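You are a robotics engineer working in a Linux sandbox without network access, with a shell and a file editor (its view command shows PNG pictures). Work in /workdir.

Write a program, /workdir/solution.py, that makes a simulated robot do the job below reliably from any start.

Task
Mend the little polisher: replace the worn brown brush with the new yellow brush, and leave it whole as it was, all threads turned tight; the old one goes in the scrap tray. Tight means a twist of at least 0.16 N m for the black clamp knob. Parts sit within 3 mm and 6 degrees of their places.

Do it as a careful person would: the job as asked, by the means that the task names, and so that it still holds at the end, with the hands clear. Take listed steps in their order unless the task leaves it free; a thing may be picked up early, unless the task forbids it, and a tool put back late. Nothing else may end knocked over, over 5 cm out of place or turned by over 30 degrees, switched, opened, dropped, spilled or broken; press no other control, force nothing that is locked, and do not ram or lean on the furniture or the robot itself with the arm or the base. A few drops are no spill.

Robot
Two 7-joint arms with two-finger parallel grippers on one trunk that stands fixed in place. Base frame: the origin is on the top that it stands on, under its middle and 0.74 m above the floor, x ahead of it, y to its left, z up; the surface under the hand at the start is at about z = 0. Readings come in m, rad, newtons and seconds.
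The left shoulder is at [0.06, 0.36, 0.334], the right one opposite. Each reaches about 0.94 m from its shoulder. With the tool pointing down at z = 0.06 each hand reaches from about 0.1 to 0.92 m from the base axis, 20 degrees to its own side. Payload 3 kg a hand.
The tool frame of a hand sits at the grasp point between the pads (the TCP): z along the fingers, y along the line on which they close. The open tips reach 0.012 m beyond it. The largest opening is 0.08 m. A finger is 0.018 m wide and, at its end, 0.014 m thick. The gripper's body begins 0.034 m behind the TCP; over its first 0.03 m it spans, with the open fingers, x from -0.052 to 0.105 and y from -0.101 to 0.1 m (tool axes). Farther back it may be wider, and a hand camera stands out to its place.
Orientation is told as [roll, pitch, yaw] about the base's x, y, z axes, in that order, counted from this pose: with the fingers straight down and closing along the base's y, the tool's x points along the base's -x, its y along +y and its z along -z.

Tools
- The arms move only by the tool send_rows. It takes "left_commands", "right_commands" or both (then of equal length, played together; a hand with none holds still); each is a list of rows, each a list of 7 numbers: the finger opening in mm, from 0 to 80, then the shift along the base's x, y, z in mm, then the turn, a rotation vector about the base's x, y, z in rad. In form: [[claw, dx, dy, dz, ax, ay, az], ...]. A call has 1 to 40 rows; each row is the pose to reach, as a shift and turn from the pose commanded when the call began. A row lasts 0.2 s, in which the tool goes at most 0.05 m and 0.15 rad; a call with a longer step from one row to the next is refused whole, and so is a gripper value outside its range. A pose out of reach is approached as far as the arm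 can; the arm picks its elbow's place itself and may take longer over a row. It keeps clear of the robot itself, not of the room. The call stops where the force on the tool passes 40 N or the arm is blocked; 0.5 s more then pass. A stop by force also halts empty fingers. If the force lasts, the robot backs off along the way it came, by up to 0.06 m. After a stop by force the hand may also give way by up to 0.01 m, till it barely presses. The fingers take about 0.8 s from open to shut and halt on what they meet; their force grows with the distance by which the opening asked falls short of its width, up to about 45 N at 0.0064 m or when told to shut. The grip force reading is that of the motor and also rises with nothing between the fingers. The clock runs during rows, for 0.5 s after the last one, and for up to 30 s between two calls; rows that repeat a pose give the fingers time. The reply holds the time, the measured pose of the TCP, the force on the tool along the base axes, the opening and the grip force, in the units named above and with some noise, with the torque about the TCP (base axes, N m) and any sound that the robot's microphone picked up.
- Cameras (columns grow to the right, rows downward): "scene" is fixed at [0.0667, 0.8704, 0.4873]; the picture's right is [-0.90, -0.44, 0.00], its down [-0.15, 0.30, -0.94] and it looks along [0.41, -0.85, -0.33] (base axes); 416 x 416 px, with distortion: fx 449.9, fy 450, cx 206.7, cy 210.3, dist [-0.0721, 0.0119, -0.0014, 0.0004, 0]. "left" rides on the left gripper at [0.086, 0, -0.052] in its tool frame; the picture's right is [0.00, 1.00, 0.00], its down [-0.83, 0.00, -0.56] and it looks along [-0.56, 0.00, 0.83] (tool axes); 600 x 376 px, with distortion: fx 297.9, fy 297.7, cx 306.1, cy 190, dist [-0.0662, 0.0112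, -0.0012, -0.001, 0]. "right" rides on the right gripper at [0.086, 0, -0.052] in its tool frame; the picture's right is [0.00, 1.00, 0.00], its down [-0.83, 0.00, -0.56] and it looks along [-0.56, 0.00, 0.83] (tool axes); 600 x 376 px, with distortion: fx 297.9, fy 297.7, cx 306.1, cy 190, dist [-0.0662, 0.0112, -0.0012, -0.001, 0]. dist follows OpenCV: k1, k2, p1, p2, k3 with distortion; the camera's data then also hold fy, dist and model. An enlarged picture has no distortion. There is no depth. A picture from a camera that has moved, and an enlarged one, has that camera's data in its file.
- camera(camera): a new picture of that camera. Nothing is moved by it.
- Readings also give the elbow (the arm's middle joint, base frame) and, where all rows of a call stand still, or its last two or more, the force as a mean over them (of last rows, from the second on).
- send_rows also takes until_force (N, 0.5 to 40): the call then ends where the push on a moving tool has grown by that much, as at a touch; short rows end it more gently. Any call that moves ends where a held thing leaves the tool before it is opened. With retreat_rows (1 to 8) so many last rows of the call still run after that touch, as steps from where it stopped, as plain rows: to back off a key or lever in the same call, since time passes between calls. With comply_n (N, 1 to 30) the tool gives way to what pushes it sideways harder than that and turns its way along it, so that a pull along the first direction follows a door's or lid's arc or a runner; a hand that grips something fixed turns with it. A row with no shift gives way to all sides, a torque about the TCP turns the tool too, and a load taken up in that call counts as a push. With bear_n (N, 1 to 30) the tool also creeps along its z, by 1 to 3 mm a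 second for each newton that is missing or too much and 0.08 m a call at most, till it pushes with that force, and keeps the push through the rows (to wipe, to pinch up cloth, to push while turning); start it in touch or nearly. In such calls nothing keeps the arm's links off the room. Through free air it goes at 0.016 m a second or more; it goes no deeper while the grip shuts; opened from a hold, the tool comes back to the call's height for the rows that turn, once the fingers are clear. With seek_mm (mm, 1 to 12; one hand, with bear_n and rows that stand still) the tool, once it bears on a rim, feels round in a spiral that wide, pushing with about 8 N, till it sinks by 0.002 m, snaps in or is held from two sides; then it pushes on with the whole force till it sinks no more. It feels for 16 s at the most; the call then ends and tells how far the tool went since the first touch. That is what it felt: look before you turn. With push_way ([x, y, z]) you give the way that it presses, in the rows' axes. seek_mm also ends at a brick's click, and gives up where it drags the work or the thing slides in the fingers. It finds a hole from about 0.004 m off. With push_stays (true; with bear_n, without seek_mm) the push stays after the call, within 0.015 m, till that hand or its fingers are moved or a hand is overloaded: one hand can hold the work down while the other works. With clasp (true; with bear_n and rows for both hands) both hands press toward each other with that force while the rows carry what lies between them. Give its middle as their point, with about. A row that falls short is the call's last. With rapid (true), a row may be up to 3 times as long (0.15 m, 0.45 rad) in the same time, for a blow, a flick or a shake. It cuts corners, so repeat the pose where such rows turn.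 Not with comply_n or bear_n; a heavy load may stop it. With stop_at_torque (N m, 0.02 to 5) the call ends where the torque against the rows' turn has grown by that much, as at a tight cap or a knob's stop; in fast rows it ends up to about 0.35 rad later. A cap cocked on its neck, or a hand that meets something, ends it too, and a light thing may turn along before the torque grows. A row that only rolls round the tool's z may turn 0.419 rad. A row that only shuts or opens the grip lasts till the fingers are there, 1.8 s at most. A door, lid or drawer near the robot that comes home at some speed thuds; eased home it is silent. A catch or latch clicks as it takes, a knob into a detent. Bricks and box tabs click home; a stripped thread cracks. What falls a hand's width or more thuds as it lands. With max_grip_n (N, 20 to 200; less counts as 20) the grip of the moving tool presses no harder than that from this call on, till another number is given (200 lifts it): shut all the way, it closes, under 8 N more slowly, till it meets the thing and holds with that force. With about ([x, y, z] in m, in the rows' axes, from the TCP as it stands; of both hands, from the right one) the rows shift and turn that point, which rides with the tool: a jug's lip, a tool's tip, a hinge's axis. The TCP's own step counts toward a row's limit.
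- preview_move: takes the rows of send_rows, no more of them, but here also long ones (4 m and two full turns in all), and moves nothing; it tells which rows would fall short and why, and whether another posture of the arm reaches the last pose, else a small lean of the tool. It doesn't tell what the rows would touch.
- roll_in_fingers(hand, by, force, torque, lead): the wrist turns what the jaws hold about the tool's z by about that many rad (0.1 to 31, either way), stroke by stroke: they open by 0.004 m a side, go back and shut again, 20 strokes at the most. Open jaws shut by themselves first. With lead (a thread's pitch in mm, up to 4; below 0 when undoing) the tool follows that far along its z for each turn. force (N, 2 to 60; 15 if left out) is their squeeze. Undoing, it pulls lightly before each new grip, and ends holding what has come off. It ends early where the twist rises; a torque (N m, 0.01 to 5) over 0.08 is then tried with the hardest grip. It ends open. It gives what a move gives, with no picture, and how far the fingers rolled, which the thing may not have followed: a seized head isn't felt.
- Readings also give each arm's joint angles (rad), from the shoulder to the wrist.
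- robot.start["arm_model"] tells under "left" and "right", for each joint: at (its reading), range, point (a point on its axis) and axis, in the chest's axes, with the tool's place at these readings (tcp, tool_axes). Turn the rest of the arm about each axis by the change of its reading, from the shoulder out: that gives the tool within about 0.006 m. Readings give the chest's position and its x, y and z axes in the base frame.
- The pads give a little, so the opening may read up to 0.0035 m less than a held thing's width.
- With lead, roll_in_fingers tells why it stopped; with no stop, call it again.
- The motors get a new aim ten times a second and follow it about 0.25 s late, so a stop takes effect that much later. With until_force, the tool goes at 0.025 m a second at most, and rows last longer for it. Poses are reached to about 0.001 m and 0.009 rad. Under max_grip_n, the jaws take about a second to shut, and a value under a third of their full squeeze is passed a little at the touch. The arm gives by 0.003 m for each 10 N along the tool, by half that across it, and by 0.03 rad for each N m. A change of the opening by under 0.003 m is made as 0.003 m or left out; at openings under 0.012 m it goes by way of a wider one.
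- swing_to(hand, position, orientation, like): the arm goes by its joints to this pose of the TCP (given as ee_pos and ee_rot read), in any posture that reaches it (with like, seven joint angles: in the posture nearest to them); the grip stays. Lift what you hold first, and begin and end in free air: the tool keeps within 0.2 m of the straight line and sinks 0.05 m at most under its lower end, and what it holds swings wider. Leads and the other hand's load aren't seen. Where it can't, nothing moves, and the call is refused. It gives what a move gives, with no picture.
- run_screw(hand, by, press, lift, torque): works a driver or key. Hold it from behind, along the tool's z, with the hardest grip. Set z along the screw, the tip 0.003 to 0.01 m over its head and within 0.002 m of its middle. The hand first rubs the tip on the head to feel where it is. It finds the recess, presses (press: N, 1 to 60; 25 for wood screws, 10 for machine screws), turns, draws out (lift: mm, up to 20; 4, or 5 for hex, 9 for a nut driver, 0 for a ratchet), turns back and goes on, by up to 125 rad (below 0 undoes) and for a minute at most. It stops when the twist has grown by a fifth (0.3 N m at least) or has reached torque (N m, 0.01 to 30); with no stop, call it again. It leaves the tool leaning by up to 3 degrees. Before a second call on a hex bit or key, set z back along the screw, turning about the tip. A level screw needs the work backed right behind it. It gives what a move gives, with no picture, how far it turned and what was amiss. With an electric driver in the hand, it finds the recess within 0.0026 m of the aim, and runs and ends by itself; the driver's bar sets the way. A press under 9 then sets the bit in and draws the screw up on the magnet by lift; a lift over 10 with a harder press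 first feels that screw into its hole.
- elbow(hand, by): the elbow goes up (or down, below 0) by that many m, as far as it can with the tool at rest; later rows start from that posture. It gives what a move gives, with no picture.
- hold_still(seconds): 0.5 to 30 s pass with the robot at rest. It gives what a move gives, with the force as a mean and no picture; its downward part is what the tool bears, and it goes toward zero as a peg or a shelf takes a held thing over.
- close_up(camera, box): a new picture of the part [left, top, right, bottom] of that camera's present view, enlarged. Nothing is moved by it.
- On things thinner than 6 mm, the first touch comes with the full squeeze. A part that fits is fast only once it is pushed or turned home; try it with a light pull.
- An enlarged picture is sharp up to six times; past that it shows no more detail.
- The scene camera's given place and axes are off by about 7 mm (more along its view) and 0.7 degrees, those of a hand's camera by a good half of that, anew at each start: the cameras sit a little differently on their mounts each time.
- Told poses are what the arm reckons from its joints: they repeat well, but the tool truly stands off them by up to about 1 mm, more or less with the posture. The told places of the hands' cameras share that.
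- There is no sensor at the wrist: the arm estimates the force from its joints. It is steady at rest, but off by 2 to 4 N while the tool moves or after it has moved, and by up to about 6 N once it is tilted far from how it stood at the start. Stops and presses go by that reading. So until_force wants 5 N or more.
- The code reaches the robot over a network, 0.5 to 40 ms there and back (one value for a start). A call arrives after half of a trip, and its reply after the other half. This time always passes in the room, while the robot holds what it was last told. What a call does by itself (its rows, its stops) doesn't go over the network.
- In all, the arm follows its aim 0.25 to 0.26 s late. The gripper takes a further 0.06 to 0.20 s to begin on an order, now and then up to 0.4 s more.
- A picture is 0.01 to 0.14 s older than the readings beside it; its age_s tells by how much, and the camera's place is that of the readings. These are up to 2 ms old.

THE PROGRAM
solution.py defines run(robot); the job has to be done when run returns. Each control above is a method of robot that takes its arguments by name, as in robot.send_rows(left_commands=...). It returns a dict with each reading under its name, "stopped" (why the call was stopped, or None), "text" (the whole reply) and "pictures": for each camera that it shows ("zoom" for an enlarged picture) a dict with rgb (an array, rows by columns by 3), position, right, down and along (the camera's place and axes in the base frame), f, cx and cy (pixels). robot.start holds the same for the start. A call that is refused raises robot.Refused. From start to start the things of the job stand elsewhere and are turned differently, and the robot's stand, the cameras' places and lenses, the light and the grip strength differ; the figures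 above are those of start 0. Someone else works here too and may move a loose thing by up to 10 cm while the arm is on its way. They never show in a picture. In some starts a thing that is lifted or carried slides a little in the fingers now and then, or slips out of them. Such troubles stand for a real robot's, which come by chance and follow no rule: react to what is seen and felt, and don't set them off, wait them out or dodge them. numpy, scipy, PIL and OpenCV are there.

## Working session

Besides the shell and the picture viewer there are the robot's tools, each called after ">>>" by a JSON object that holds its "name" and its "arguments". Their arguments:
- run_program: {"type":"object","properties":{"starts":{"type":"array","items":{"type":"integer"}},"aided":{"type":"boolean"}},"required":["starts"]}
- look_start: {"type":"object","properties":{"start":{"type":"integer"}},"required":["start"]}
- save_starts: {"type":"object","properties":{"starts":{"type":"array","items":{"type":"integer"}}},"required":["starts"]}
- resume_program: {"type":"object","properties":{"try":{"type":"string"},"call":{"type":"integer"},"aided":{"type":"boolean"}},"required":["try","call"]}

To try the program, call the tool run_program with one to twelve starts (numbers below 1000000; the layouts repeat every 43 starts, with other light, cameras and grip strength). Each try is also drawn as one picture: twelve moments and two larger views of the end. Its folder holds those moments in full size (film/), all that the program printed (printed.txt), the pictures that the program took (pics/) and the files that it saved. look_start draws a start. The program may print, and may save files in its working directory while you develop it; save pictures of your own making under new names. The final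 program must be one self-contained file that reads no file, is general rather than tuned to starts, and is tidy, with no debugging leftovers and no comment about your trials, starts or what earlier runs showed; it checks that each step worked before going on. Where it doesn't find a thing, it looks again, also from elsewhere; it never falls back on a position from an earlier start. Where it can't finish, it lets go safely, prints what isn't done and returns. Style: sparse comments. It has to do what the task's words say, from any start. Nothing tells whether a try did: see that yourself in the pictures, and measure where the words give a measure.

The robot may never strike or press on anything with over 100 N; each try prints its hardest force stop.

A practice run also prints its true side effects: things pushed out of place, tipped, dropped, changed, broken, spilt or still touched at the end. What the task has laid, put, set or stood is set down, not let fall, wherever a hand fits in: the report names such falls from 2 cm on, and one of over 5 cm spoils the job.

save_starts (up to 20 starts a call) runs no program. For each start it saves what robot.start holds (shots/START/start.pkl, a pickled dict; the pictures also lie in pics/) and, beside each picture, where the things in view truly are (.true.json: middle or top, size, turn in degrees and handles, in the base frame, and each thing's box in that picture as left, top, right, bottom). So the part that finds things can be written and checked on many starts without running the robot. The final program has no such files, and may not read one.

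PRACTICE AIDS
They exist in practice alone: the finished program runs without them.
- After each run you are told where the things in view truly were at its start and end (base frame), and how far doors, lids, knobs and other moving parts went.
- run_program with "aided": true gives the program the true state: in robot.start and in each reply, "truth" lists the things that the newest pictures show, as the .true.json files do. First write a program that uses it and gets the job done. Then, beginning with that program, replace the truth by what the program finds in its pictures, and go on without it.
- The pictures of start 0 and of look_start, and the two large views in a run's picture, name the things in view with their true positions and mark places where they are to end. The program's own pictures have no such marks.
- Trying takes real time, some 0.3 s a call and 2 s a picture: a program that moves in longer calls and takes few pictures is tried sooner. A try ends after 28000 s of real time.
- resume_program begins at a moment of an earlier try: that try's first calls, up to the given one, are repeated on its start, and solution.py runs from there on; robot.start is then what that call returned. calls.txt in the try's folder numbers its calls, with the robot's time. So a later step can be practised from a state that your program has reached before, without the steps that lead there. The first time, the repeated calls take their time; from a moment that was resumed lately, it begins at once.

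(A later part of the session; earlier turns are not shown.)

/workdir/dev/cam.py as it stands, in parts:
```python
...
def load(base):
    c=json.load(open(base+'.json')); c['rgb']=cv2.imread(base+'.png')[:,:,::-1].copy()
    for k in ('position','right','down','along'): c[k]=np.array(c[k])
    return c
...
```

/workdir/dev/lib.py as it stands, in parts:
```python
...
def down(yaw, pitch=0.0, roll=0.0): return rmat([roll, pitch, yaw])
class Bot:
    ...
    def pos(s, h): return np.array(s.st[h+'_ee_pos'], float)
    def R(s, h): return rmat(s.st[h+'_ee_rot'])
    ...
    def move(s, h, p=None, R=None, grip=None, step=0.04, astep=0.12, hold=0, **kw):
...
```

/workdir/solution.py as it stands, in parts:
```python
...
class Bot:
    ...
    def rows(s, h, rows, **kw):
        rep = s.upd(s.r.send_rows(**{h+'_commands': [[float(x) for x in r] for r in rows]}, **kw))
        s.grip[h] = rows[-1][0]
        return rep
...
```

View /workdir/pics/a.png

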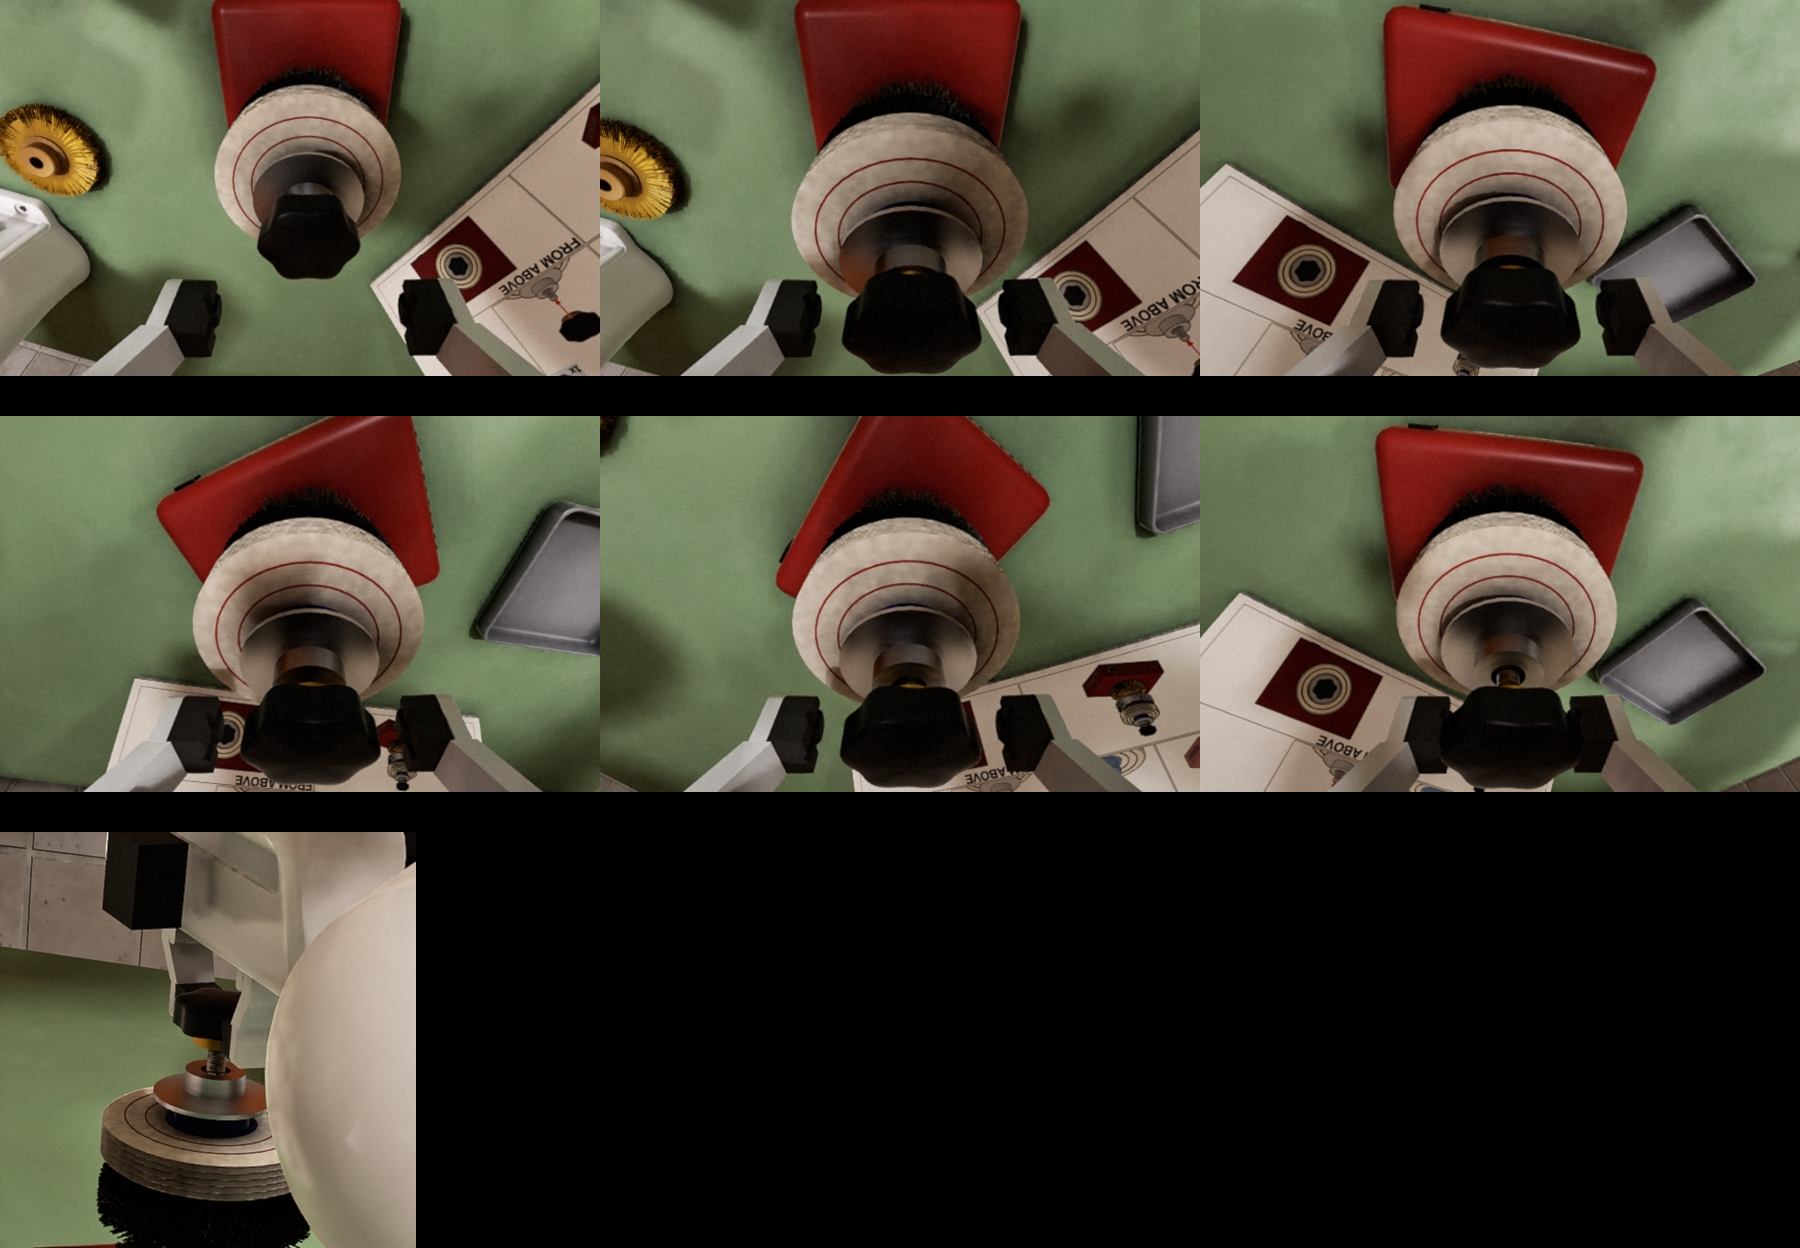

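```bash
cd /workdir; cat runs/007_start0/calls.txt | tail -5; cat > dev/e4.py <<'E'
def run(robot):
    b = Bot(robot)
    log = []
    def go(h, p, yaw, pitch):
        r = b.move(h, p, down(yaw, pitch), hold=2)
        log.append((h, p, yaw, pitch, b.pos(h), b.R(h), b.st[h+'_joint angles'], b.st[h+'_elbow'], r['stopped']))
        print(h, p, yaw, pitch, 'err %.1f mm %.3f' % (1000*np.linalg.norm(b.pos(h)-p), np.linalg.norm(Rot.from_matrix(b.R(h)@down(yaw,pitch).T).as_rotvec())), b.st[h+'_joint angles'], r['stopped'], r['text'].split('chest axes')[1][60:])
    T = np.pi/4
    go('right', [0.30, -0.50, 0.45], -0.5, 0)
    for p in ([0.30, -0.05, 0.33], [0.28, 0.15, 0.33]):
        for yaw in (-1.0, -0.5, 0, 0.5, 1.0, 0, -1.0, -1.5, -2.0, -1.0):
            go('left', p, yaw, T)
    go('left', [0.3, 0.45, 0.33], 0.3, T)
    for yaw in (0.3, 0.9, 1.5, 0.3, -0.3, 0.3):
        go('left', [0.3, 0.45, 0.06], yaw, T)
    go('left', [0.3, 0.5, 0.45], 0.5, 0)
    go('right', [0.30, -0.45, 0.3], -0.4, T)
    for p in ([0.30, -0.42, 0.06], [0.22, -0.38, 0.05], [0.20, -0.38, 0.03]):
        for yaw in (-0.3, -0.9, -1.5, -0.3):
            go('right', p, yaw, T)
    go('right', [0.25, -0.35, 0.3], 0, T)
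    for p in ([0.20, -0.17, 0.30], [0.15, -0.16, 0.24],[0.30, 0.1, 0.30]):
        for yaw in (0, 0.5, 1.0, 1.5, 0, -0.5, -1.0, 0):
            go('right', p, yaw, T)
    pickle.dump(log, open('log.pkl', 'wb'))
E
cat dev/lib.py dev/e4.py > solution.py
```

```text
11 197.4 s roll_in_fingers
12 197.5 s camera
13 216.9 s roll_in_fingers
14 216.9 s camera
15 216.9 s close_up
```

>>> {"name": "run_program", "arguments": {"starts": [0], "aided": true}}

```text
start 0: the program ran to its end; ended at 146 s after 67 calls; force stops 0; side effects: none; picture: runs/008_start0/film.png
truly, at the start (base frame, m): little polisher middle [0.256, -0.017, 0.085], turned -57.0 degrees; black shine brush middle [0.256, -0.017, 0.102], turned -57.0 degrees; cream buffing wheel middle [0.256, -0.017, 0.131], turned -57.0 degrees; steel flange middle [0.256, -0.017, 0.152], turned -57.0 degrees; black clamp knob middle [0.256, -0.017, 0.169], turned -57.0 degrees; worn brown brush middle [0.256, -0.017, 0.061], turned -57.0 degrees; scrap tray top [0.26, 0.235, 0.004], turned -90.0 degrees; polisher leaflet middle [0.554, 0.036, 0.133], turned -91.0 degrees; waterproofing spray can middle [0.71, 0.53, 0.095], turned -90.0 degrees
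truly, at the end (base frame, m): little polisher middle [0.256, -0.017, 0.085], turned -57.0 degrees; new yellow brush middle [0.07, -0.185, 0.015], turned 70.0 degrees; black shine brush middle [0.256, -0.017, 0.102], turned -57.0 degrees; cream buffing wheel middle [0.256, -0.017, 0.131], turned -57.0 degrees; steel flange middle [0.256, -0.017, 0.152], turned -57.0 degrees; black clamp knob middle [0.256, -0.017, 0.169], turned -57.0 degrees; worn brown brush middle [0.256, -0.017, 0.061], turned -57.0 degrees; scrap tray top [0.26, 0.235, 0.004], turned -90.0 degrees; scrap tray middle [0.26, 0.235, 0.011], turned -90.0 degrees; polisher leaflet middle [0.554, 0.036, 0.133], turned -91.0 degrees
981633974483 err 1.0 mm 0.004 [0.899, -0.449, 0.248, 2.613, -0.187, 1.7, -0.368] None 
right [0.2, -0.17, 0.3] 0 0.7853981633974483 err 0.5 mm 0.007 [0.517, -0.532, 0.056, 2.695, 0.414, 1.679, 0.454] None 
right [0.2, -0.17, 0.3] -0.5 0.7853981633974483 err 0.4 mm 0.006 [0.412, -0.733, 0.01, 2.857, 0.599, 1.569, 0.737] None 
right [0.2, -0.17, 0.3] -1.0 0.7853981633974483 err 0.9 mm 0.005 [-0.038, -1.115, 0.325, 3.032, 0.951, 1.682, 0.918] None 
right [0.2, -0.17, 0.3] 0 0.7853981633974483 err 0.4 mm 0.003 [0.124, -0.576, 0.426, 2.676, 0.511, 1.768, 0.295] None 
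right [0.15, -0.16, 0.24] 0 0.7853981633974483 err 0.7 mm 0.002 [0.211, -0.613, 0.513, 2.855, 0.651, 1.618, 0.298] None 
right [0.15, -0.16, 0.24] 0.5 0.7853981633974483 err 0.6 mm 0.004 [0.302, -0.476, 0.599, 2.735, 0.428, 1.625, 0.082] None 
right [0.15, -0.16, 0.24] 1.0 0.7853981633974483 err 0.6 mm 0.003 [0.417, -0.435, 0.675, 2.686, 0.222, 1.614, -0.152] None 
right [0.15, -0.16, 0.24] 1.5 0.7853981633974483 err 0.5 mm 0.005 [0.543, -0.49, 0.754, 2.712, 0.058, 1.553, -0.419] None 
right [0.15, -0.16, 0.24] 0 0.7853981633974483 err 1.0 mm 0.004 [0.211, -0.611, 0.518, 2.854, 0.654, 1.614, 0.302] None 
right [0.15, -0.16, 0.24] -0.5 0.7853981633974483 err 0.5 mm 0.004 [0.162, -0.846, 0.431, 3.028, 0.883, 1.597, 0.569] None 
right [0.15, -0.16, 0.24] -1.0 0.7853981633974483 err 0.2 mm 0.393 [-0.251, -1.161, 0.806, 3.032, 1.105, 1.955, 0.449] None 
right [0.15, -0.16, 0.24] 0 0.7853981633974483 err 0.1 mm 0.008 [-0.264, -0.89, 0.963, 2.81, 0.831, 1.894, 0.037] None 
right [0.3, 0.1, 0.3] 0 0.7853981633974483 err 0.4 mm 0.005 [-1.216, -0.613, 1.857, 1.82, 0.955, 1.916, 0.44] None 
right [0.3, 0.1, 0.3] 0.5 0.7853981633974483 err 0.5 mm 0.006 [-1.332, -0.703, 2.002, 1.581, 0.719, 2.068, 0.079] None 
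right [0.3, 0.1, 0.3] 1.0 0.7853981633974483 err 0.9 mm 0.009 [-1.307, -0.752, 2.077, 1.457, 0.429, 2.077, -0.314] None 
right [0.3, 0.1, 0.3] 1.5 0.7853981633974483 err 0.5 mm 0.009 [-1.168, -0.677, 2.112, 1.564, 0.14, 1.887, -0.648] None 
right [0.3, 0.1, 0.3] 0 0.7853981633974483 err 0.7 mm 0.008 [-1.223, -0.632, 1.854, 1.81, 0.967, 1.941, 0.428] None 
right [0.3, 0.1, 0.3] -0.5 0.7853981633974483 err 0.6 mm 0.005 [-0.93, -0.553, 1.592, 2.103, 1.189, 1.676, 0.75] None 
right [0.3, 0.1, 0.3] -1.0 0.7853981633974483 err 0.5 mm 0.003 [-0.59, -0.646, 1.323, 2.353, 1.475, 1.415, 1.044] None 
right [0.3, 0.1, 0.3] 0 0.7853981633974483 err 1.0 mm 0.006 [-1.223, -0.592, 1.876, 1.827, 0.948, 1.899, 0.45] None
```

```bash
cd /workdir; ls runs; d=$(ls -d runs/* | tail -1); ls $d; cat $d/printed.txt | tr -d '\r' | grep -v '^$' | cut -c1-200
```

```text
002_start1
005_start0
006_start0
007_start0
008_start0
calls.txt
film
film.png
log.pkl
pics
printed.txt
solution.py
right [0.3, -0.5, 0.45] -0.5 0 err 0.5 mm 0.006 [-0.045, -0.967, -0.311, 2.519, -0.25, 1.566, 0.272] None 
left [0.3, -0.05, 0.33] -1.0 0.7853981633974483 err 0.2 mm 0.005 [0.522, 0.354, 0.586, 1.663, -0.084, 1.963, 0.164] None 
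left [0.3, -0.05, 0.33] -0.5 0.7853981633974483 err 0.7 mm 0.007 [0.443, 0.272, 0.513, 1.766, 0.211, 1.843, 0.464] None 
left [0.3, -0.05, 0.33] 0 0.7853981633974483 err 0.6 mm 0.004 [0.374, 0.115, 0.452, 1.981, 0.503, 1.634, 0.717] None 
left [0.3, -0.05, 0.33] 0.5 0.7853981633974483 err 0.5 mm 0.006 [0.34, -0.091, 0.419, 2.239, 0.798, 1.374, 0.927] None 
left [0.3, -0.05, 0.33] 1.0 0.7853981633974483 err 0.7 mm 0.008 [0.353, -0.297, 0.445, 2.464, 1.073, 1.072, 1.176] None 
left [0.3, -0.05, 0.33] 0 0.7853981633974483 err 0.7 mm 0.005 [0.379, 0.11, 0.443, 1.986, 0.51, 1.63, 0.714] None 
left [0.3, -0.05, 0.33] -1.0 0.7853981633974483 err 0.9 mm 0.004 [0.534, 0.354, 0.578, 1.662, -0.087, 1.963, 0.159] None 
left [0.3, -0.05, 0.33] -1.5 0.7853981633974483 err 0.4 mm 0.004 [0.581, 0.321, 0.654, 1.721, -0.363, 1.943, -0.204] None 
left [0.3, -0.05, 0.33] -2.0 0.7853981633974483 err 0.3 mm 0.003 [0.574, 0.175, 0.73, 1.927, -0.578, 1.747, -0.571] None 
left [0.3, -0.05, 0.33] -1.0 0.7853981633974483 err 0.6 mm 0.004 [0.543, 0.351, 0.565, 1.662, -0.084, 1.963, 0.157] None 
left [0.28, 0.15, 0.33] -1.0 0.7853981633974483 err 1.0 mm 0.002 [0.372, -0.248, 0.449, 2.325, -0.061, 1.806, -0.227] None 
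left [0.28, 0.15, 0.33] -0.5 0.7853981633974483 err 0.7 mm 0.002 [0.272, -0.239, 0.379, 2.318, 0.168, 1.831, 0.082] None 
left [0.28, 0.15, 0.33] 0 0.7853981633974483 err 0.4 mm 0.010 [0.178, -0.321, 0.304, 2.414, 0.412, 1.772, 0.367] None 
left [0.28, 0.15, 0.33] 0.5 0.7853981633974483 err 0.4 mm 0.003 [0.065, -0.489, 0.284, 2.576, 0.651, 1.665, 0.623] None 
left [0.28, 0.15, 0.33] 1.0 0.7853981633974483 err 0.2 mm 0.002 [0.007, -0.735, 0.272, 2.78, 0.894, 1.515, 0.92] None 
left [0.28, 0.15, 0.33] 0 0.7853981633974483 err 0.2 mm 0.006 [0.164, -0.319, 0.323, 2.409, 0.405, 1.773, 0.361] None 
left [0.28, 0.15, 0.33] -1.0 0.7853981633974483 err 0.3 mm 0.009 [0.363, -0.248, 0.454, 2.321, -0.054, 1.81, -0.232] None 
left [0.28, 0.15, 0.33] -1.5 0.7853981633974483 err 0.9 mm 0.004 [0.475, -0.342, 0.497, 2.417, -0.258, 1.698, -0.552] None 
left [0.28, 0.15, 0.33] -2.0 0.7853981633974483 err 0.8 mm 0.003 [0.592, -0.539, 0.503, 2.608, -0.401, 1.473, -0.892] None 
left [0.28, 0.15, 0.33] -1.0 0.7853981633974483 err 0.6 mm 0.007 [0.337, -0.251, 0.483, 2.321, -0.059, 1.81, -0.229] None 
left [0.3, 0.45, 0.33] 0.3 0.7853981633974483 err 0.9 mm 0.009 [-0.234, -0.356, -0.099, 2.449, -0.04, 1.838, -0.002] None 
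left [0.3, 0.45, 0.06] 0.3 0.7853981633974483 err 1.2 mm 0.004 [-0.223, 0.26, -0.106, 2.621, 0.002, 1.042, -0.042] None 
left [0.3, 0.45, 0.06] 0.9 0.7853981633974483 err 1.0 mm 0.002 [-0.344, 0.248, -0.161, 2.649, 0.36, 1.031, 0.072] None 
left [0.3, 0.45, 0.06] 1.5 0.7853981633974483 err 0.6 mm 0.004 [-0.438, 0.187, -0.199, 2.77, 0.771, 0.937, 0.148] None 
left [0.3, 0.45, 0.06] 0.3 0.7853981633974483 err 0.2 mm 0.006 [-0.218, 0.265, -0.113, 2.616, 0.0, 1.051, -0.044] None 
left [0.3, 0.45, 0.06] -0.3 0.7853981633974483 err 0.1 mm 0.007 [-0.099, 0.232, -0.068, 2.677, -0.367, 0.991, -0.145] None 
left [0.3, 0.45, 0.06] 0.3 0.7853981633974483 err 0.6 mm 0.007 [-0.213, 0.264, -0.117, 2.618, -0.005, 1.049, -0.035] None 
left [0.3, 0.5, 0.45] 0.5 0 err 0.5 mm 0.002 [-0.354, -0.915, -0.113, 2.525, -0.091, 1.525, 0.079] None 
right [0.3, -0.45, 0.3] -0.4 0.7853981633974483 err 1.1 mm 0.004 [0.093, -0.363, -0.445, 2.501, -0.061, 1.754, 0.148] None 
right [0.3, -0.42, 0.06] -0.3 0.7853981633974483 err 0.7 mm 0.003 [0.147, 0.269, -0.375, 2.642, 0.148, 1.044, -0.082] None 
right [0.3, -0.42, 0.06] -0.9 0.7853981633974483 err 0.9 mm 0.004 [0.019, 0.244, -0.422, 2.691, 0.497, 1.03, 0.033] None 
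right [0.3, -0.42, 0.06] -1.5 0.7853981633974483 err 0.5 mm 0.004 [-0.08, 0.176, -0.457, 2.815, 0.897, 0.946, 0.117] None 
right [0.3, -0.42, 0.06] -0.3 0.7853981633974483 err 0.8 mm 0.004 [0.166, 0.269, -0.396, 2.642, 0.155, 1.051, -0.091] None 
right [0.22, -0.38, 0.05] -0.3 0.7853981633974483 err 0.6 mm 0.005 [0.202, 0.166, -0.356, 2.901, 0.195, 0.883, -0.058] None 
right [0.22, -0.38, 0.05] -0.9 0.7853981633974483 err 0.8 mm 0.006 [0.059, 0.143, -0.415, 2.948, 0.562, 0.862, -0.021] None 
right [0.22, -0.38, 0.05] -1.5 0.7853981633974483 err 0.3 mm 0.213 [-0.026, 0.12, -0.456, 3.002, 0.817, 0.848, -0.01] None 
right [0.22, -0.38, 0.05] -0.3 0.7853981633974483 err 0.6 mm 0.009 [0.175, 0.161, -0.333, 2.904, 0.187, 0.876, -0.061] None 
right [0.2, -0.38, 0.03] -0.3 0.7853981633974483 err 0.2 mm 0.005 [0.215, 0.237, -0.346, 2.936, 0.255, 0.782, -0.11] None 
right [0.2, -0.38, 0.03] -0.9 0.7853981633974483 err 0.5 mm 0.002 [0.024, 0.234, -0.37, 2.962, 0.651, 0.803, -0.126] None 
right [0.2, -0.38, 0.03] -1.5 0.7853981633974483 err 0.6 mm 0.488 [-0.007, 0.232, -0.375, 2.972, 0.726, 0.803, -0.129] None 
right [0.2, -0.38, 0.03] -0.3 0.7853981633974483 err 1.3 mm 0.004 [0.19, 0.243, -0.326, 2.929, 0.251, 0.787, -0.115] None 
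right [0.25, -0.35, 0.3] 0 0.7853981633974483 err 1.1 mm 0.006 [0.29, -0.569, -0.253, 2.691, -0.04, 1.785, 0.14] None 
right [0.2, -0.17, 0.3] 0 0.7853981633974483 err 0.6 mm 0.003 [0.518, -0.532, 0.054, 2.693, 0.414, 1.677, 0.449] None 
right [0.2, -0.17, 0.3] 0.5 0.7853981633974483 err 0.8 mm 0.005 [0.634, -0.419, 0.124, 2.585, 0.211, 1.747, 0.18] None 
right [0.2, -0.17, 0.3] 1.0 0.7853981633974483 err 0.6 mm 0.004 [0.749, -0.398, 0.202, 2.562, 0.012, 1.756, -0.103] None 
right [0.2, -0.17, 0.3] 1.5 0.7853981633974483 err 1.0 mm 0.004 [0.899, -0.449, 0.248, 2.613, -0.187, 1.7, -0.368] None 
right [0.2, -0.17, 0.3] 0 0.7853981633974483 err 0.5 mm 0.007 [0.517, -0.532, 0.056, 2.695, 0.414, 1.679, 0.454] None 
right [0.2, -0.17, 0.3] -0.5 0.7853981633974483 err 0.4 mm 0.006 [0.412, -0.733, 0.01, 2.857, 0.599, 1.569, 0.737] None 
right [0.2, -0.17, 0.3] -1.0 0.7853981633974483 err 0.9 mm 0.005 [-0.038, -1.115, 0.325, 3.032, 0.951, 1.682, 0.918] None 
right [0.2, -0.17, 0.3] 0 0.7853981633974483 err 0.4 mm 0.003 [0.124, -0.576, 0.426, 2.676, 0.511, 1.768, 0.295] None 
right [0.15, -0.16, 0.24] 0 0.7853981633974483 err 0.7 mm 0.002 [0.211, -0.613, 0.513, 2.855, 0.651, 1.618, 0.298] None 
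right [0.15, -0.16, 0.24] 0.5 0.7853981633974483 err 0.6 mm 0.004 [0.302, -0.476, 0.599, 2.735, 0.428, 1.625, 0.082] None 
right [0.15, -0.16, 0.24] 1.0 0.7853981633974483 err 0.6 mm 0.003 [0.417, -0.435, 0.675, 2.686, 0.222, 1.614, -0.152] None 
right [0.15, -0.16, 0.24] 1.5 0.7853981633974483 err 0.5 mm 0.005 [0.543, -0.49, 0.754, 2.712, 0.058, 1.553, -0.419] None 
right [0.15, -0.16, 0.24] 0 0.7853981633974483 err 1.0 mm 0.004 [0.211, -0.611, 0.518, 2.854, 0.654, 1.614, 0.302] None 
right [0.15, -0.16, 0.24] -0.5 0.7853981633974483 err 0.5 mm 0.004 [0.162, -0.846, 0.431, 3.028, 0.883, 1.597, 0.569] None 
right [0.15, -0.16, 0.24] -1.0 0.7853981633974483 err 0.2 mm 0.393 [-0.251, -1.161, 0.806, 3.032, 1.105, 1.955, 0.449] None 
right [0.15, -0.16, 0.24] 0 0.7853981633974483 err 0.1 mm 0.008 [-0.264, -0.89, 0.963, 2.81, 0.831, 1.894, 0.037] None 
right [0.3, 0.1, 0.3] 0 0.7853981633974483 err 0.4 mm 0.005 [-1.216, -0.613, 1.857, 1.82, 0.955, 1.916, 0.44] None 
right [0.3, 0.1, 0.3] 0.5 0.7853981633974483 err 0.5 mm 0.006 [-1.332, -0.703, 2.002, 1.581, 0.719, 2.068, 0.079] None 
right [0.3, 0.1, 0.3] 1.0 0.7853981633974483 err 0.9 mm 0.009 [-1.307, -0.752, 2.077, 1.457, 0.429, 2.077, -0.314] None 
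right [0.3, 0.1, 0.3] 1.5 0.7853981633974483 err 0.5 mm 0.009 [-1.168, -0.677, 2.112, 1.564, 0.14, 1.887, -0.648] None 
right [0.3, 0.1, 0.3] 0 0.7853981633974483 err 0.7 mm 0.008 [-1.223, -0.632, 1.854, 1.81, 0.967, 1.941, 0.428] None 
right [0.3, 0.1, 0.3] -0.5 0.7853981633974483 err 0.6 mm 0.005 [-0.93, -0.553, 1.592, 2.103, 1.189, 1.676, 0.75] None 
right [0.3, 0.1, 0.3] -1.0 0.7853981633974483 err 0.5 mm 0.003 [-0.59, -0.646, 1.323, 2.353, 1.475, 1.415, 1.044] None 
right [0.3, 0.1, 0.3] 0 0.7853981633974483 err 1.0 mm 0.006 [-1.223, -0.592, 1.876, 1.827, 0.948, 1.899, 0.45] None 
```

```bash
cd /workdir; cat > dev/kin.py <<'E'
class Chain:
    """Kinematics of one arm, for many postures at once."""

    def __init__(self, model, chest):
        self.zero = np.array(model['at'])
        self.low, self.high = np.array(model['range']).T
        self.point = np.array(model['point']) + chest
        self.axis = np.array(model['axis'])
        self.axis /= np.linalg.norm(self.axis, axis=1)[:, None]
        self.tcp = np.array(model['tcp']) + chest
        self.tool = Rot.from_matrix(np.array(model['tool_axes']).T).as_matrix()
        self.shoulder = self.point[0]

    def forward(self, q):
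        R = np.tile(np.eye(3), (len(q), 1, 1))
        t = np.zeros((len(q), 3))
        points, axes = [], []
        for j in range(7):
            points.append(R @ self.point[j] + t)
            axes.append(R @ self.axis[j])
            R = R @ Rot.from_rotvec(np.outer(q[:, j] - self.zero[j], self.axis[j])).as_matrix()
            t = points[-1] - R @ self.point[j]
        return R @ self.tcp + t, R @ self.tool, np.stack(points, 1), np.stack(axes, 1)

    def inverse(self, p, R):
        """Postures with the elbow straight up, and how far each is from its joint limits."""
        out = p - 0.21 * R[:, :, 2] - self.shoulder
        bearing = np.arctan2(out[:, 1], out[:, 0])
        twist = wrap(np.arctan2(-R[:, 0, 1], R[:, 1, 1]) - bearing + 0.8) - 0.8
        q = np.tile([0, 0, 0, 2.1, 0, 1.1, 0], (len(p), 1))
        q[:, 0] = bearing * self.axis[0, 2]
        q[:, 6] = self.twist_sign * twist
        free = [0, 1, 3, 4, 5, 6]
        for _ in range(25):
            tcp, tool, points, axes = self.forward(q)
            miss = np.c_[p - tcp, 0.3 * Rot.from_matrix(R @ tool.transpose(0, 2, 1)).as_rotvec()]
            J = np.concatenate([np.cross(axes, tcp[:, None] - points), 0.3 * axes], 2)[:, free]
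            step = np.linalg.solve(J @ J.transpose(0, 2, 1) + 1e-4 * np.eye(6), J @ miss[..., None])[..., 0]
            q[:, free] += step / np.maximum(1, np.abs(step).max(1) / 0.4)[:, None]
            q = np.clip(q, self.low, self.high)
        slack = np.minimum(q - self.low, self.high - q).min(1)
        return q, np.where(np.linalg.norm(miss, axis=1) < 0.002, slack, -1.0)
E
cat > dev/t1.py <<'E'
exec(open('dev/lib.py').read()); exec(open('dev/kin.py').read())
def wrap(a): return (a+np.pi)%(2*np.pi)-np.pi
s=pickle.load(open('shots/0/start.pkl','rb'))
C={h:Chain(s['arm_model'][h],np.array(s['chest position'])) for h in ('left','right')}
log=pickle.load(open('runs/008_start0/log.pkl','rb'))
for h,p,yaw,pitch,pm,Rm,q,el,st in log[::6]:
    t,R,pts,ax=C[h].forward(np.array([q]))
    print(h,np.round((t[0]-pm)*1000,1),np.round(Rot.from_matrix(R[0]@Rm.T).as_rotvec(),3),np.round(pts[0,3]-el,3), np.round((pts[0,4]-t[0])@R[0],3))
for h in C:
    c=C[h]
    for yaw in (-1,0,1):
        c.twist_sign=1
        q,sl=c.inverse(np.array([[0.45,c.shoulder[1],0.2]]),down(yaw)[None]); print(h,yaw,np.round(q,2),sl)
E
python3 dev/t1.py
```

```text
right [ 0.2 -0.1 -0.4] [-0.001  0.001  0.002] [0.001 0.    0.   ] [ 0.085 -0.024 -0.207]
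left [ 0.1  0.  -0.6] [0.    0.001 0.   ] [-0. -0. -0.] [ 0.067  0.058 -0.207]
left [-0.   0.2 -0.2] [0.001 0.001 0.002] [ 0. -0.  0.] [ 0.088  0.007 -0.207]
left [ 0.5 -0.2 -0. ] [-0.001  0.     0.002] [ 0.001  0.    -0.   ] [ 0.075 -0.046 -0.207]
left [ 0.6  0.3 -0.2] [ 0.001 -0.    -0.001] [ 0.001 -0.001  0.   ] [ 0.087  0.013 -0.207]
right [ 0.5 -0.2 -0.1] [-0.001 -0.001  0.001] [-0.  0.  0.] [ 0.088  0.007 -0.207]
right [-0.3 -0.3 -0.3] [ 0.001  0.001 -0.001] [ 0. -0. -0.] [ 0.088  0.001 -0.207]
right [ 0.2  0.3 -0.1] [0.001 0.001 0.002] [ 0. -0.  0.] [ 0.087 -0.012 -0.207]
right [ 0.3 -0.1  0.2] [-0.001  0.     0.   ] [ 0. -0. -0.] [ 0.065 -0.059 -0.207]
right [-0.1 -0.1 -0.1] [-0.     0.002  0.001] [ 0. -0. -0.] [ 0.08   0.036 -0.207]
right [0.3 0.4 0. ] [ 0.    -0.001 -0.001] [ 0. -0. -0.] [ 0.088 -0.007 -0.207]
right [-0.5  0.4 -0.1] [0.    0.001 0.001] [-0.    -0.    -0.001] [ 0.079 -0.038 -0.207]
left -1 [[-0.   -0.25  0.    2.73 -0.    0.66 -1.  ]] [0.302966]
left 0 [[-0.   -0.25  0.    2.73 -0.    0.66  0.  ]] [0.30309677]
left 1 [[-0.   -0.25  0.    2.73 -0.    0.66  1.  ]] [0.3032293]
right -1 [[-0.   -0.25  0.    2.73 -0.    0.66  1.  ]] [0.30311944]
right 0 [[-0.   -0.25  0.    2.73 -0.    0.66  0.  ]] [0.30312856]
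right 1 [[-0.   -0.25  0.    2.73 -0.    0.66 -1.  ]] [0.30322224]
```

```bash
cd /workdir; cat > dev/a_head.py <<'E'
"""Replace the worn brush of the little polisher."""
from collections import namedtuple

import cv2
import numpy as np
from scipy import ndimage, optimize
from scipy.spatial.transform import Rotation as Rot

UP = np.array([0.0, 0.0, 1.0])
TOOL_DOWN = np.diag([-1.0, 1.0, -1.0])
# At this lean the spindle passes between the palm and the hand's camera.
LEAN = np.pi / 4
TRAVEL = 0.24
SPINDLE_TOP = 0.170

# A rounded box that stands on the table.
Solid = namedtuple('Solid', 'x y yaw half_x half_y round top')

# Balls round the gripper and the wrist: x, y, z in the tool frame, and the radius.
HAND_BALLS = np.array(
    [[0, y, -0.004, 0.013] for y in (-0.04, 0.04)]
    + [[0, y, z, 0.024] for y in (-0.082, -0.04, 0, 0.04, 0.082) for z in (-0.056, -0.088)]
    + [[0.094, 0, -0.066, 0.026], [-0.041, 0, -0.055, 0.02], [-0.041, 0, -0.075, 0.02]]
    + [[0, 0, z, 0.052] for z in (-0.14, -0.19, -0.24)])


class Trouble(Exception):
    """A step that can't be finished."""


def wrap(angle):
    return (angle + np.pi) % (2 * np.pi) - np.pi


def heading(yaw):
    return np.array([np.cos(yaw), np.sin(yaw), 0.0])


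def at(xy, z):
    return np.array([xy[0], xy[1], z])


def stance(yaw, lean=0.0):
    """Tool axes with the wrist leaning toward yaw and the camera on top."""
    angles = np.stack(np.broadcast_arrays(0.0, lean, yaw), -1)
    return Rot.from_euler('xyz', angles).as_matrix() @ TOOL_DOWN


def post(xy, radius, top):
    return Solid(xy[0], xy[1], 0.0, 0.0, 0.0, radius, top)


def distance(solids, points):
    """Distance of points from the nearest solid."""
    nearest = np.full(points.shape[:-1], 1.0)
    for s in solids:
        dx, dy = points[..., 0] - s.x, points[..., 1] - s.y
        u = np.abs(dx * np.cos(s.yaw) + dy * np.sin(s.yaw)) - s.half_x
        v = np.abs(dy * np.cos(s.yaw) - dx * np.sin(s.yaw)) - s.half_y
        side = np.hypot(np.maximum(u, 0), np.maximum(v, 0)) + np.minimum(np.maximum(u, v), 0) - s.round
        above = points[..., 2] - s.top
        outside = np.hypot(np.maximum(side, 0), np.maximum(above, 0))
        nearest = np.minimum(nearest, outside + np.minimum(np.maximum(side, above), 0))
    return nearest


E
cat > dev/b_kin.py <<'E'
class Chain:
    """Kinematics of one arm, for many postures at once."""

    def __init__(self, model, chest):
        self.zero = np.array(model['at'])
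        self.low, self.high = np.array(model['range']).T
        self.point = np.array(model['point']) + chest
        self.axis = np.array(model['axis'])
        self.axis /= np.linalg.norm(self.axis, axis=1)[:, None]
        self.tcp = np.array(model['tcp']) + chest
        self.tool = Rot.from_matrix(np.array(model['tool_axes']).T).as_matrix()
        self.shoulder = self.point[0]
        self.mirror = np.sign(self.axis[0, 2])

    def forward(self, q):
        R = np.tile(np.eye(3), (len(q), 1, 1))
        t = np.zeros((len(q), 3))
        points, axes = [], []
        for j in range(7):
            points.append(R @ self.point[j] + t)
            axes.append(R @ self.axis[j])
            R = R @ Rot.from_rotvec(np.outer(q[:, j] - self.zero[j], self.axis[j])).as_matrix()
            t = points[-1] - R @ self.point[j]
        return R @ self.tcp + t, R @ self.tool, np.stack(points, 1), np.stack(axes, 1)

    def inverse(self, p, R):
        """Postures with the elbow straight up, and how far each stays from the joints' limits."""
        out = p - 0.21 * R[:, :, 2] - self.shoulder
        bearing = np.arctan2(out[:, 1], out[:, 0])
        yaw = np.arctan2(-R[:, 0, 1], R[:, 1, 1])
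        middle = (self.low[6] + self.high[6]) / 2
        q = np.tile([0, 0, 0, 2.1, 0, 1.1, 0], (len(p), 1))
        q[:, 0] = self.mirror * bearing
        q[:, 6] = middle + wrap(self.mirror * (bearing - yaw) - middle)
        free = [0, 1, 3, 4, 5, 6]
        for _ in range(20):
            tcp, tool, points, axes = self.forward(q)
            miss = np.c_[p - tcp, 0.3 * Rot.from_matrix(R @ tool.transpose(0, 2, 1)).as_rotvec()]
            J = np.concatenate([np.cross(axes, tcp[:, None] - points), 0.3 * axes], 2)[:, free]
            step = np.linalg.solve(J @ J.transpose(0, 2, 1) + 1e-4 * np.eye(6), J @ miss[..., None])[..., 0]
            q[:, free] += step / np.maximum(1, np.abs(step).max(1) / 0.4)[:, None]
            q = np.clip(q, self.low, self.high)
        slack = np.minimum(q - self.low, self.high - q).min(1)
        slack = np.minimum(slack, 0.4 * (q[:, 3] - 0.6))
        return q, np.where(np.linalg.norm(miss, axis=1) < 0.002, slack, -1.0)

    def balls(self, q):
        """Centres and radii of balls that cover the hand, the wrist and the forearm."""
        tcp, tool, points, _ = self.forward(q)
        hand = tcp[:, None] + HAND_BALLS[:, :3] @ tool.transpose(0, 2, 1)
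        shares = np.linspace(0, 1, 6)[:, None]
        arm = points[:, 4:5] * (1 - shares) + points[:, 3:4] * shares
        return np.concatenate([hand, arm], 1), np.r_[HAND_BALLS[:, 3], np.full(6, 0.08)]


E
cat > dev/e5.py <<'E'
import pickle
class Hand:
    def __init__(self, robot, name, state):
        self.robot, self.name, self.state = robot, name, state
        self.chain = Chain(robot.start['arm_model'][name], np.array(robot.start['chest position'])) if 'arm_model' in robot.start else Chain(pickle.loads(MODEL)[name], np.array(robot.start['chest position']))
        self.opening = min(80.0, 1000*state[name+'_width'])
    def reading(self, key): return np.array(self.state[f'{self.name}_{key}'], float)
    pos = property(lambda self: self.reading('ee_pos'))
    rot = property(lambda self: Rot.from_euler('xyz', self.reading('ee_rot')).as_matrix() @ TOOL_DOWN)
    def call(self, tool, **kw):
        reply = getattr(self.robot, tool)(**kw)
        self.state.update(reply)
        return reply
    def send(self, rows, **kw):
        self.opening = rows[-1][0]
        return self.call('send_rows', **{self.name+'_commands': np.array(rows, float).tolist()}, **kw)
    def glide(self, p=None, R=None, opening=None, step=0.04, rest=0, **kw):
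        shift = np.zeros(3) if p is None else p - self.pos
        turn = np.zeros(3) if R is None else Rot.from_matrix(R @ self.rot.T).as_rotvec()
        n = int(np.clip(np.ceil(max(np.linalg.norm(shift)/step, np.linalg.norm(turn)/0.12)), 1, 40-rest))
        g = self.opening if opening is None else opening
        return self.send([[g, *(1000*shift*min(k/n,1)), *(turn*min(k/n,1))] for k in range(1, n+1+rest)], **kw)
    def swing(self, p, R):
        q, slack = self.chain.inverse(p[None], R[None])
        print('swing', np.round(q[0],2), slack)
        return self.call('swing_to', hand=self.name, position=p.tolist(), orientation=Rot.from_matrix(R@TOOL_DOWN).as_euler('xyz').tolist(), like=q[0].tolist())
    def show(s, tag=''):
        st = s.state; h = s.name
        print(tag, 't=%.1f' % st['time_s'], 'p', st[h+'_ee_pos'], 'r', st[h+'_ee_rot'], 'F', st[h+'_wrist_force'], 'M', st[h+'_moment'], 'w', st[h+'_width'], 'gf', st[h+'_grasp_force'], 'stop', st.get('stopped'), 'q', st[h+'_joint angles'])
    def look(s, box=None):
        s.call('camera', camera=s.name)
        if box: s.call('close_up', camera=s.name, box=box)
def truth(state, name):
    for t in state['truth']:
        if t['name'] == name: return t
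def run(robot):
    st = dict(robot.start)
    print('arm_model' in st)
    L = Hand(robot, 'left', st)
    P = np.array([0.256, -0.017])
    L.glide(at(P, TRAVEL), step=0.02); L.show('up')
    L.look()
    L.swing(at([0.45,0.40], TRAVEL), stance(0)); L.show('swung')
    L.glide(at([0.45,0.40], 0.025)); L.show()
    L.glide(at([0.45,0.40], 0.005), step=0.003, until_force=5); L.show('touch')
    L.glide(opening=60, rest=3); L.glide(at([0.45,0.40], 0.08)); L.look([200,150,400,300]); L.glide(at([0.45,0.40], TRAVEL))
    yaw = -1.1; R = stance(yaw, LEAN)
    for name, under, foot, spot, y2 in (('steel flange', 0.148, 0.145, [0.42,0.55], 0.5), ('cream buffing wheel', 0.134, 0.116, [0.22,0.62], 1.0), ('black shine brush', 0.105, 0.087, [0.32,0.52], 0.9), ('brass spacer', 0.075, 0.075, [0.28,0.38], -0.1), ('worn brown brush', 0.064, 0.046-0.004, [0.26,0.235], -0.6)):
        print('---', name)
        L.swing(at(P, TRAVEL), R); L.show('hover')
        L.glide(at(P, TRAVEL), R, opening=55, rest=2); L.show('hover')
        L.look()
        L.glide(at(P, 0.19), R); L.look([206,226,406,376])
        L.glide(at(P, under+0.02), R, step=0.01, until_force=8); L.show('near')
        L.glide(at(P, under+0.012), R, step=0.002, until_force=5); L.show('touch')
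        L.glide(at(P, under+0.015), R, rest=2); L.show('back')
        L.call('close_up', camera='scene', box=[255,185,355,285])
        L.glide(opening=0, rest=3, max_grip_n=30); L.show('shut')
        L.glide(at(P, TRAVEL), R, step=0.01, until_force=12); L.show('lifted')
        L.look([206,226,406,376]); print(truth(st, name))
        R2 = stance(y2, LEAN)
        L.swing(at(spot, TRAVEL), R2); L.show('swung')
        L.glide(at(spot, under+0.015-foot+0.006), R2); L.show()
        L.glide(at(spot, under+0.015-foot-0.004), R2, step=0.002, until_force=5); L.show('touch')
        L.glide(opening=55, rest=3); L.glide(at(spot, 0.08)); L.look([206,176,406,326]); print(truth(st, name)); L.glide(at(spot, TRAVEL))
    L.swing(at(P, TRAVEL), R); L.show('hover')
    L.look([206,176,406,326])
    L.call('close_up', camera='scene', box=[255,185,355,285])
E
python3 - <<'E'
import pickle
s=pickle.load(open('shots/0/start.pkl','rb'))
open('dev/model0.py','w').write('MODEL=%r\n'%pickle.dumps(s['arm_model']))
E
cat dev/a_head.py dev/b_kin.py dev/model0.py dev/e5.py > solution.py
```

```text
(no output)
```

>>> {"name": "resume_program", "arguments": {"try": "runs/007_start0", "call": 14, "aided": true}}

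```text
start 0: the program ran to its end; ended at 370 s after 124 calls; force stops 3, the hardest at 40 N; side effects: none; picture: runs/009_start0/film.png
truly, at the start (base frame, m): little polisher middle [0.256, -0.017, 0.085], turned -57.0 degrees; black shine brush middle [0.256, -0.017, 0.102], turned -57.0 degrees; cream buffing wheel middle [0.256, -0.017, 0.131], turned -57.0 degrees; steel flange middle [0.256, -0.017, 0.152], turned -57.0 degrees; black clamp knob middle [0.256, -0.017, 0.169], turned -57.0 degrees; worn brown brush middle [0.256, -0.017, 0.061], turned -57.0 degrees; scrap tray top [0.26, 0.235, 0.004], turned -90.0 degrees; polisher leaflet middle [0.554, 0.036, 0.133], turned -91.0 degrees; waterproofing spray can middle [0.71, 0.53, 0.095], turned -90.0 degrees
truly, at the end (base frame, m): little polisher middle [0.329, 0.105, 0.085], turned 33.0 degrees; new yellow brush middle [0.07, -0.185, 0.015], turned 70.0 degrees; brass spacer middle [0.329, 0.105, 0.081], turned 37.0 degrees; black shine brush middle [0.319, 0.522, 0.015], turned 53.0 degrees; black clamp knob middle [0.45, 0.399, 0.01], turned -5.0 degrees; worn brown brush middle [0.329, 0.105, 0.061], turned 31.0 degrees; scrap tray top [0.257, 0.255, 0.004], turned -91.0 degrees; polisher leaflet middle [0.554, 0.036, 0.133], turned -91.0 degrees; scrap tray middle [0.257, 0.255, 0.011], turned -91.0 degrees
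  0.24  0.    1.99 -0.    1.69 -0.  ] [0.55762061]
hover t=339.3 p [0.2556, -0.017, 0.24] r [0.004, 0.787, -1.1] F [-0.7, 0.1, 0.6] M [0.22, -0.07, 0.01] w 0.0546 gf 0.0 stop None q [1.052, 0.244, 0.045, 1.993, -0.014, 1.691, 0.005]
hover t=340.4 p [0.2565, -0.0168, 0.2397] r [0.003, 0.787, -1.098] F [-0.5, 0.5, 0.6] M [0.13, -0.07, 0.07] w 0.0546 gf 0.0 stop None q [1.051, 0.244, 0.045, 1.993, -0.014, 1.691, 0.003]
near t=346.1 p [0.2557, -0.0169, 0.0842] r [0.004, 0.78, -1.098] F [-0.5, -0.6, 1.6] M [0.18, -0.02, -0.01] w 0.0546 gf 0.0 stop None q [1.068, 0.515, 0.028, 2.044, -0.017, 1.363, 0.009]
touch t=347.6 p [0.2564, -0.0166, 0.0757] r [-0.009, 0.78, -1.098] F [-0.7, -0.5, 0.3] M [0.21, -0.03, -0.03] w 0.0546 gf 0.1 stop None q [1.061, 0.534, 0.028, 2.04, -0.01, 1.347, 0.003]
back t=348.7 p [0.2558, -0.0167, 0.0792] r [0.007, 0.789, -1.098] F [-2.5, -0.3, -0.4] M [0.32, -0.15, -0.28] w 0.0546 gf 0.0 stop None q [1.068, 0.532, 0.028, 2.035, -0.021, 1.365, 0.01]
shut t=351.9 p [0.2557, -0.0165, 0.0794] r [0.007, 0.789, -1.098] F [-2.8, -0.3, -0.4] M [0.33, -0.21, -0.26] w 0.0 gf 0.0 stop None q [1.068, 0.531, 0.028, 2.035, -0.021, 1.365, 0.01]
lifted t=358.8 p [0.2564, -0.0178, 0.2397] r [0.005, 0.789, -1.099] F [0.1, -1.4, -1.1] M [0.41, -0.08, -0.15] w 0.0 gf 0.1 stop None q [1.044, 0.248, 0.056, 1.988, -0.016, 1.695, 0.005]
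{'name': 'worn brown brush', 'centre': [0.329, 0.105, 0.061], 'size': [0.094, 0.089, 0.029], 'yaw': 31.0, 'tilt': 0, 'foot_top_z': [0.046, 0.075]}
swing [ 0.57 -0.29  0.    2.64 -0.02  1.58 -0.02] [0.39592605]
swung t=360.7 p [0.2597, 0.2352, 0.24] r [0.0, 0.78, -0.6] F [0.0, -2.3, 0.8] M [0.14, -0.12, 0.06] w 0.0 gf 0.0 stop None q [0.559, -0.293, 0.016, 2.644, -0.016, 1.573, -0.023]
 t=362.2 p [0.2597, 0.2351, 0.0432] r [-0.002, 0.797, -0.604] F [-0.5, -0.5, 2.1] M [-0.06, -0.25, 0.18] w 0.0 gf 0.1 stop None q [0.541, 0.293, 0.028, 2.663, -0.037, 0.984, 0.0]
touch t=363.9 p [0.2607, 0.2351, 0.033] r [0.004, 0.78, -0.6] F [0.9, -0.3, 3.4] M [-0.05, -0.22, 0.32] w 0.0 gf 0.1 stop None q [0.541, 0.319, 0.026, 2.663, -0.042, 0.939, 0.005]
{'name': 'worn brown brush', 'centre': [0.329, 0.105, 0.061], 'size': [0.094, 0.089, 0.029], 'yaw': 31.0, 'tilt': 0, 'foot_top_z': [0.046, 0.075]}
swing [ 1.09  0.24  0.    1.99 -0.    1.69 -0.  ] [0.55762061]
hover t=369.9 p [0.2559, -0.0171, 0.2398] r [0.003, 0.787, -1.094] F [-0.1, -1.4, -0.4] M [0.29, 0.15, -0.01] w 0.0546 gf 0.1 stop None q [1.059, 0.244, 0.035, 1.993, -0.009, 1.693, 0.005]
```

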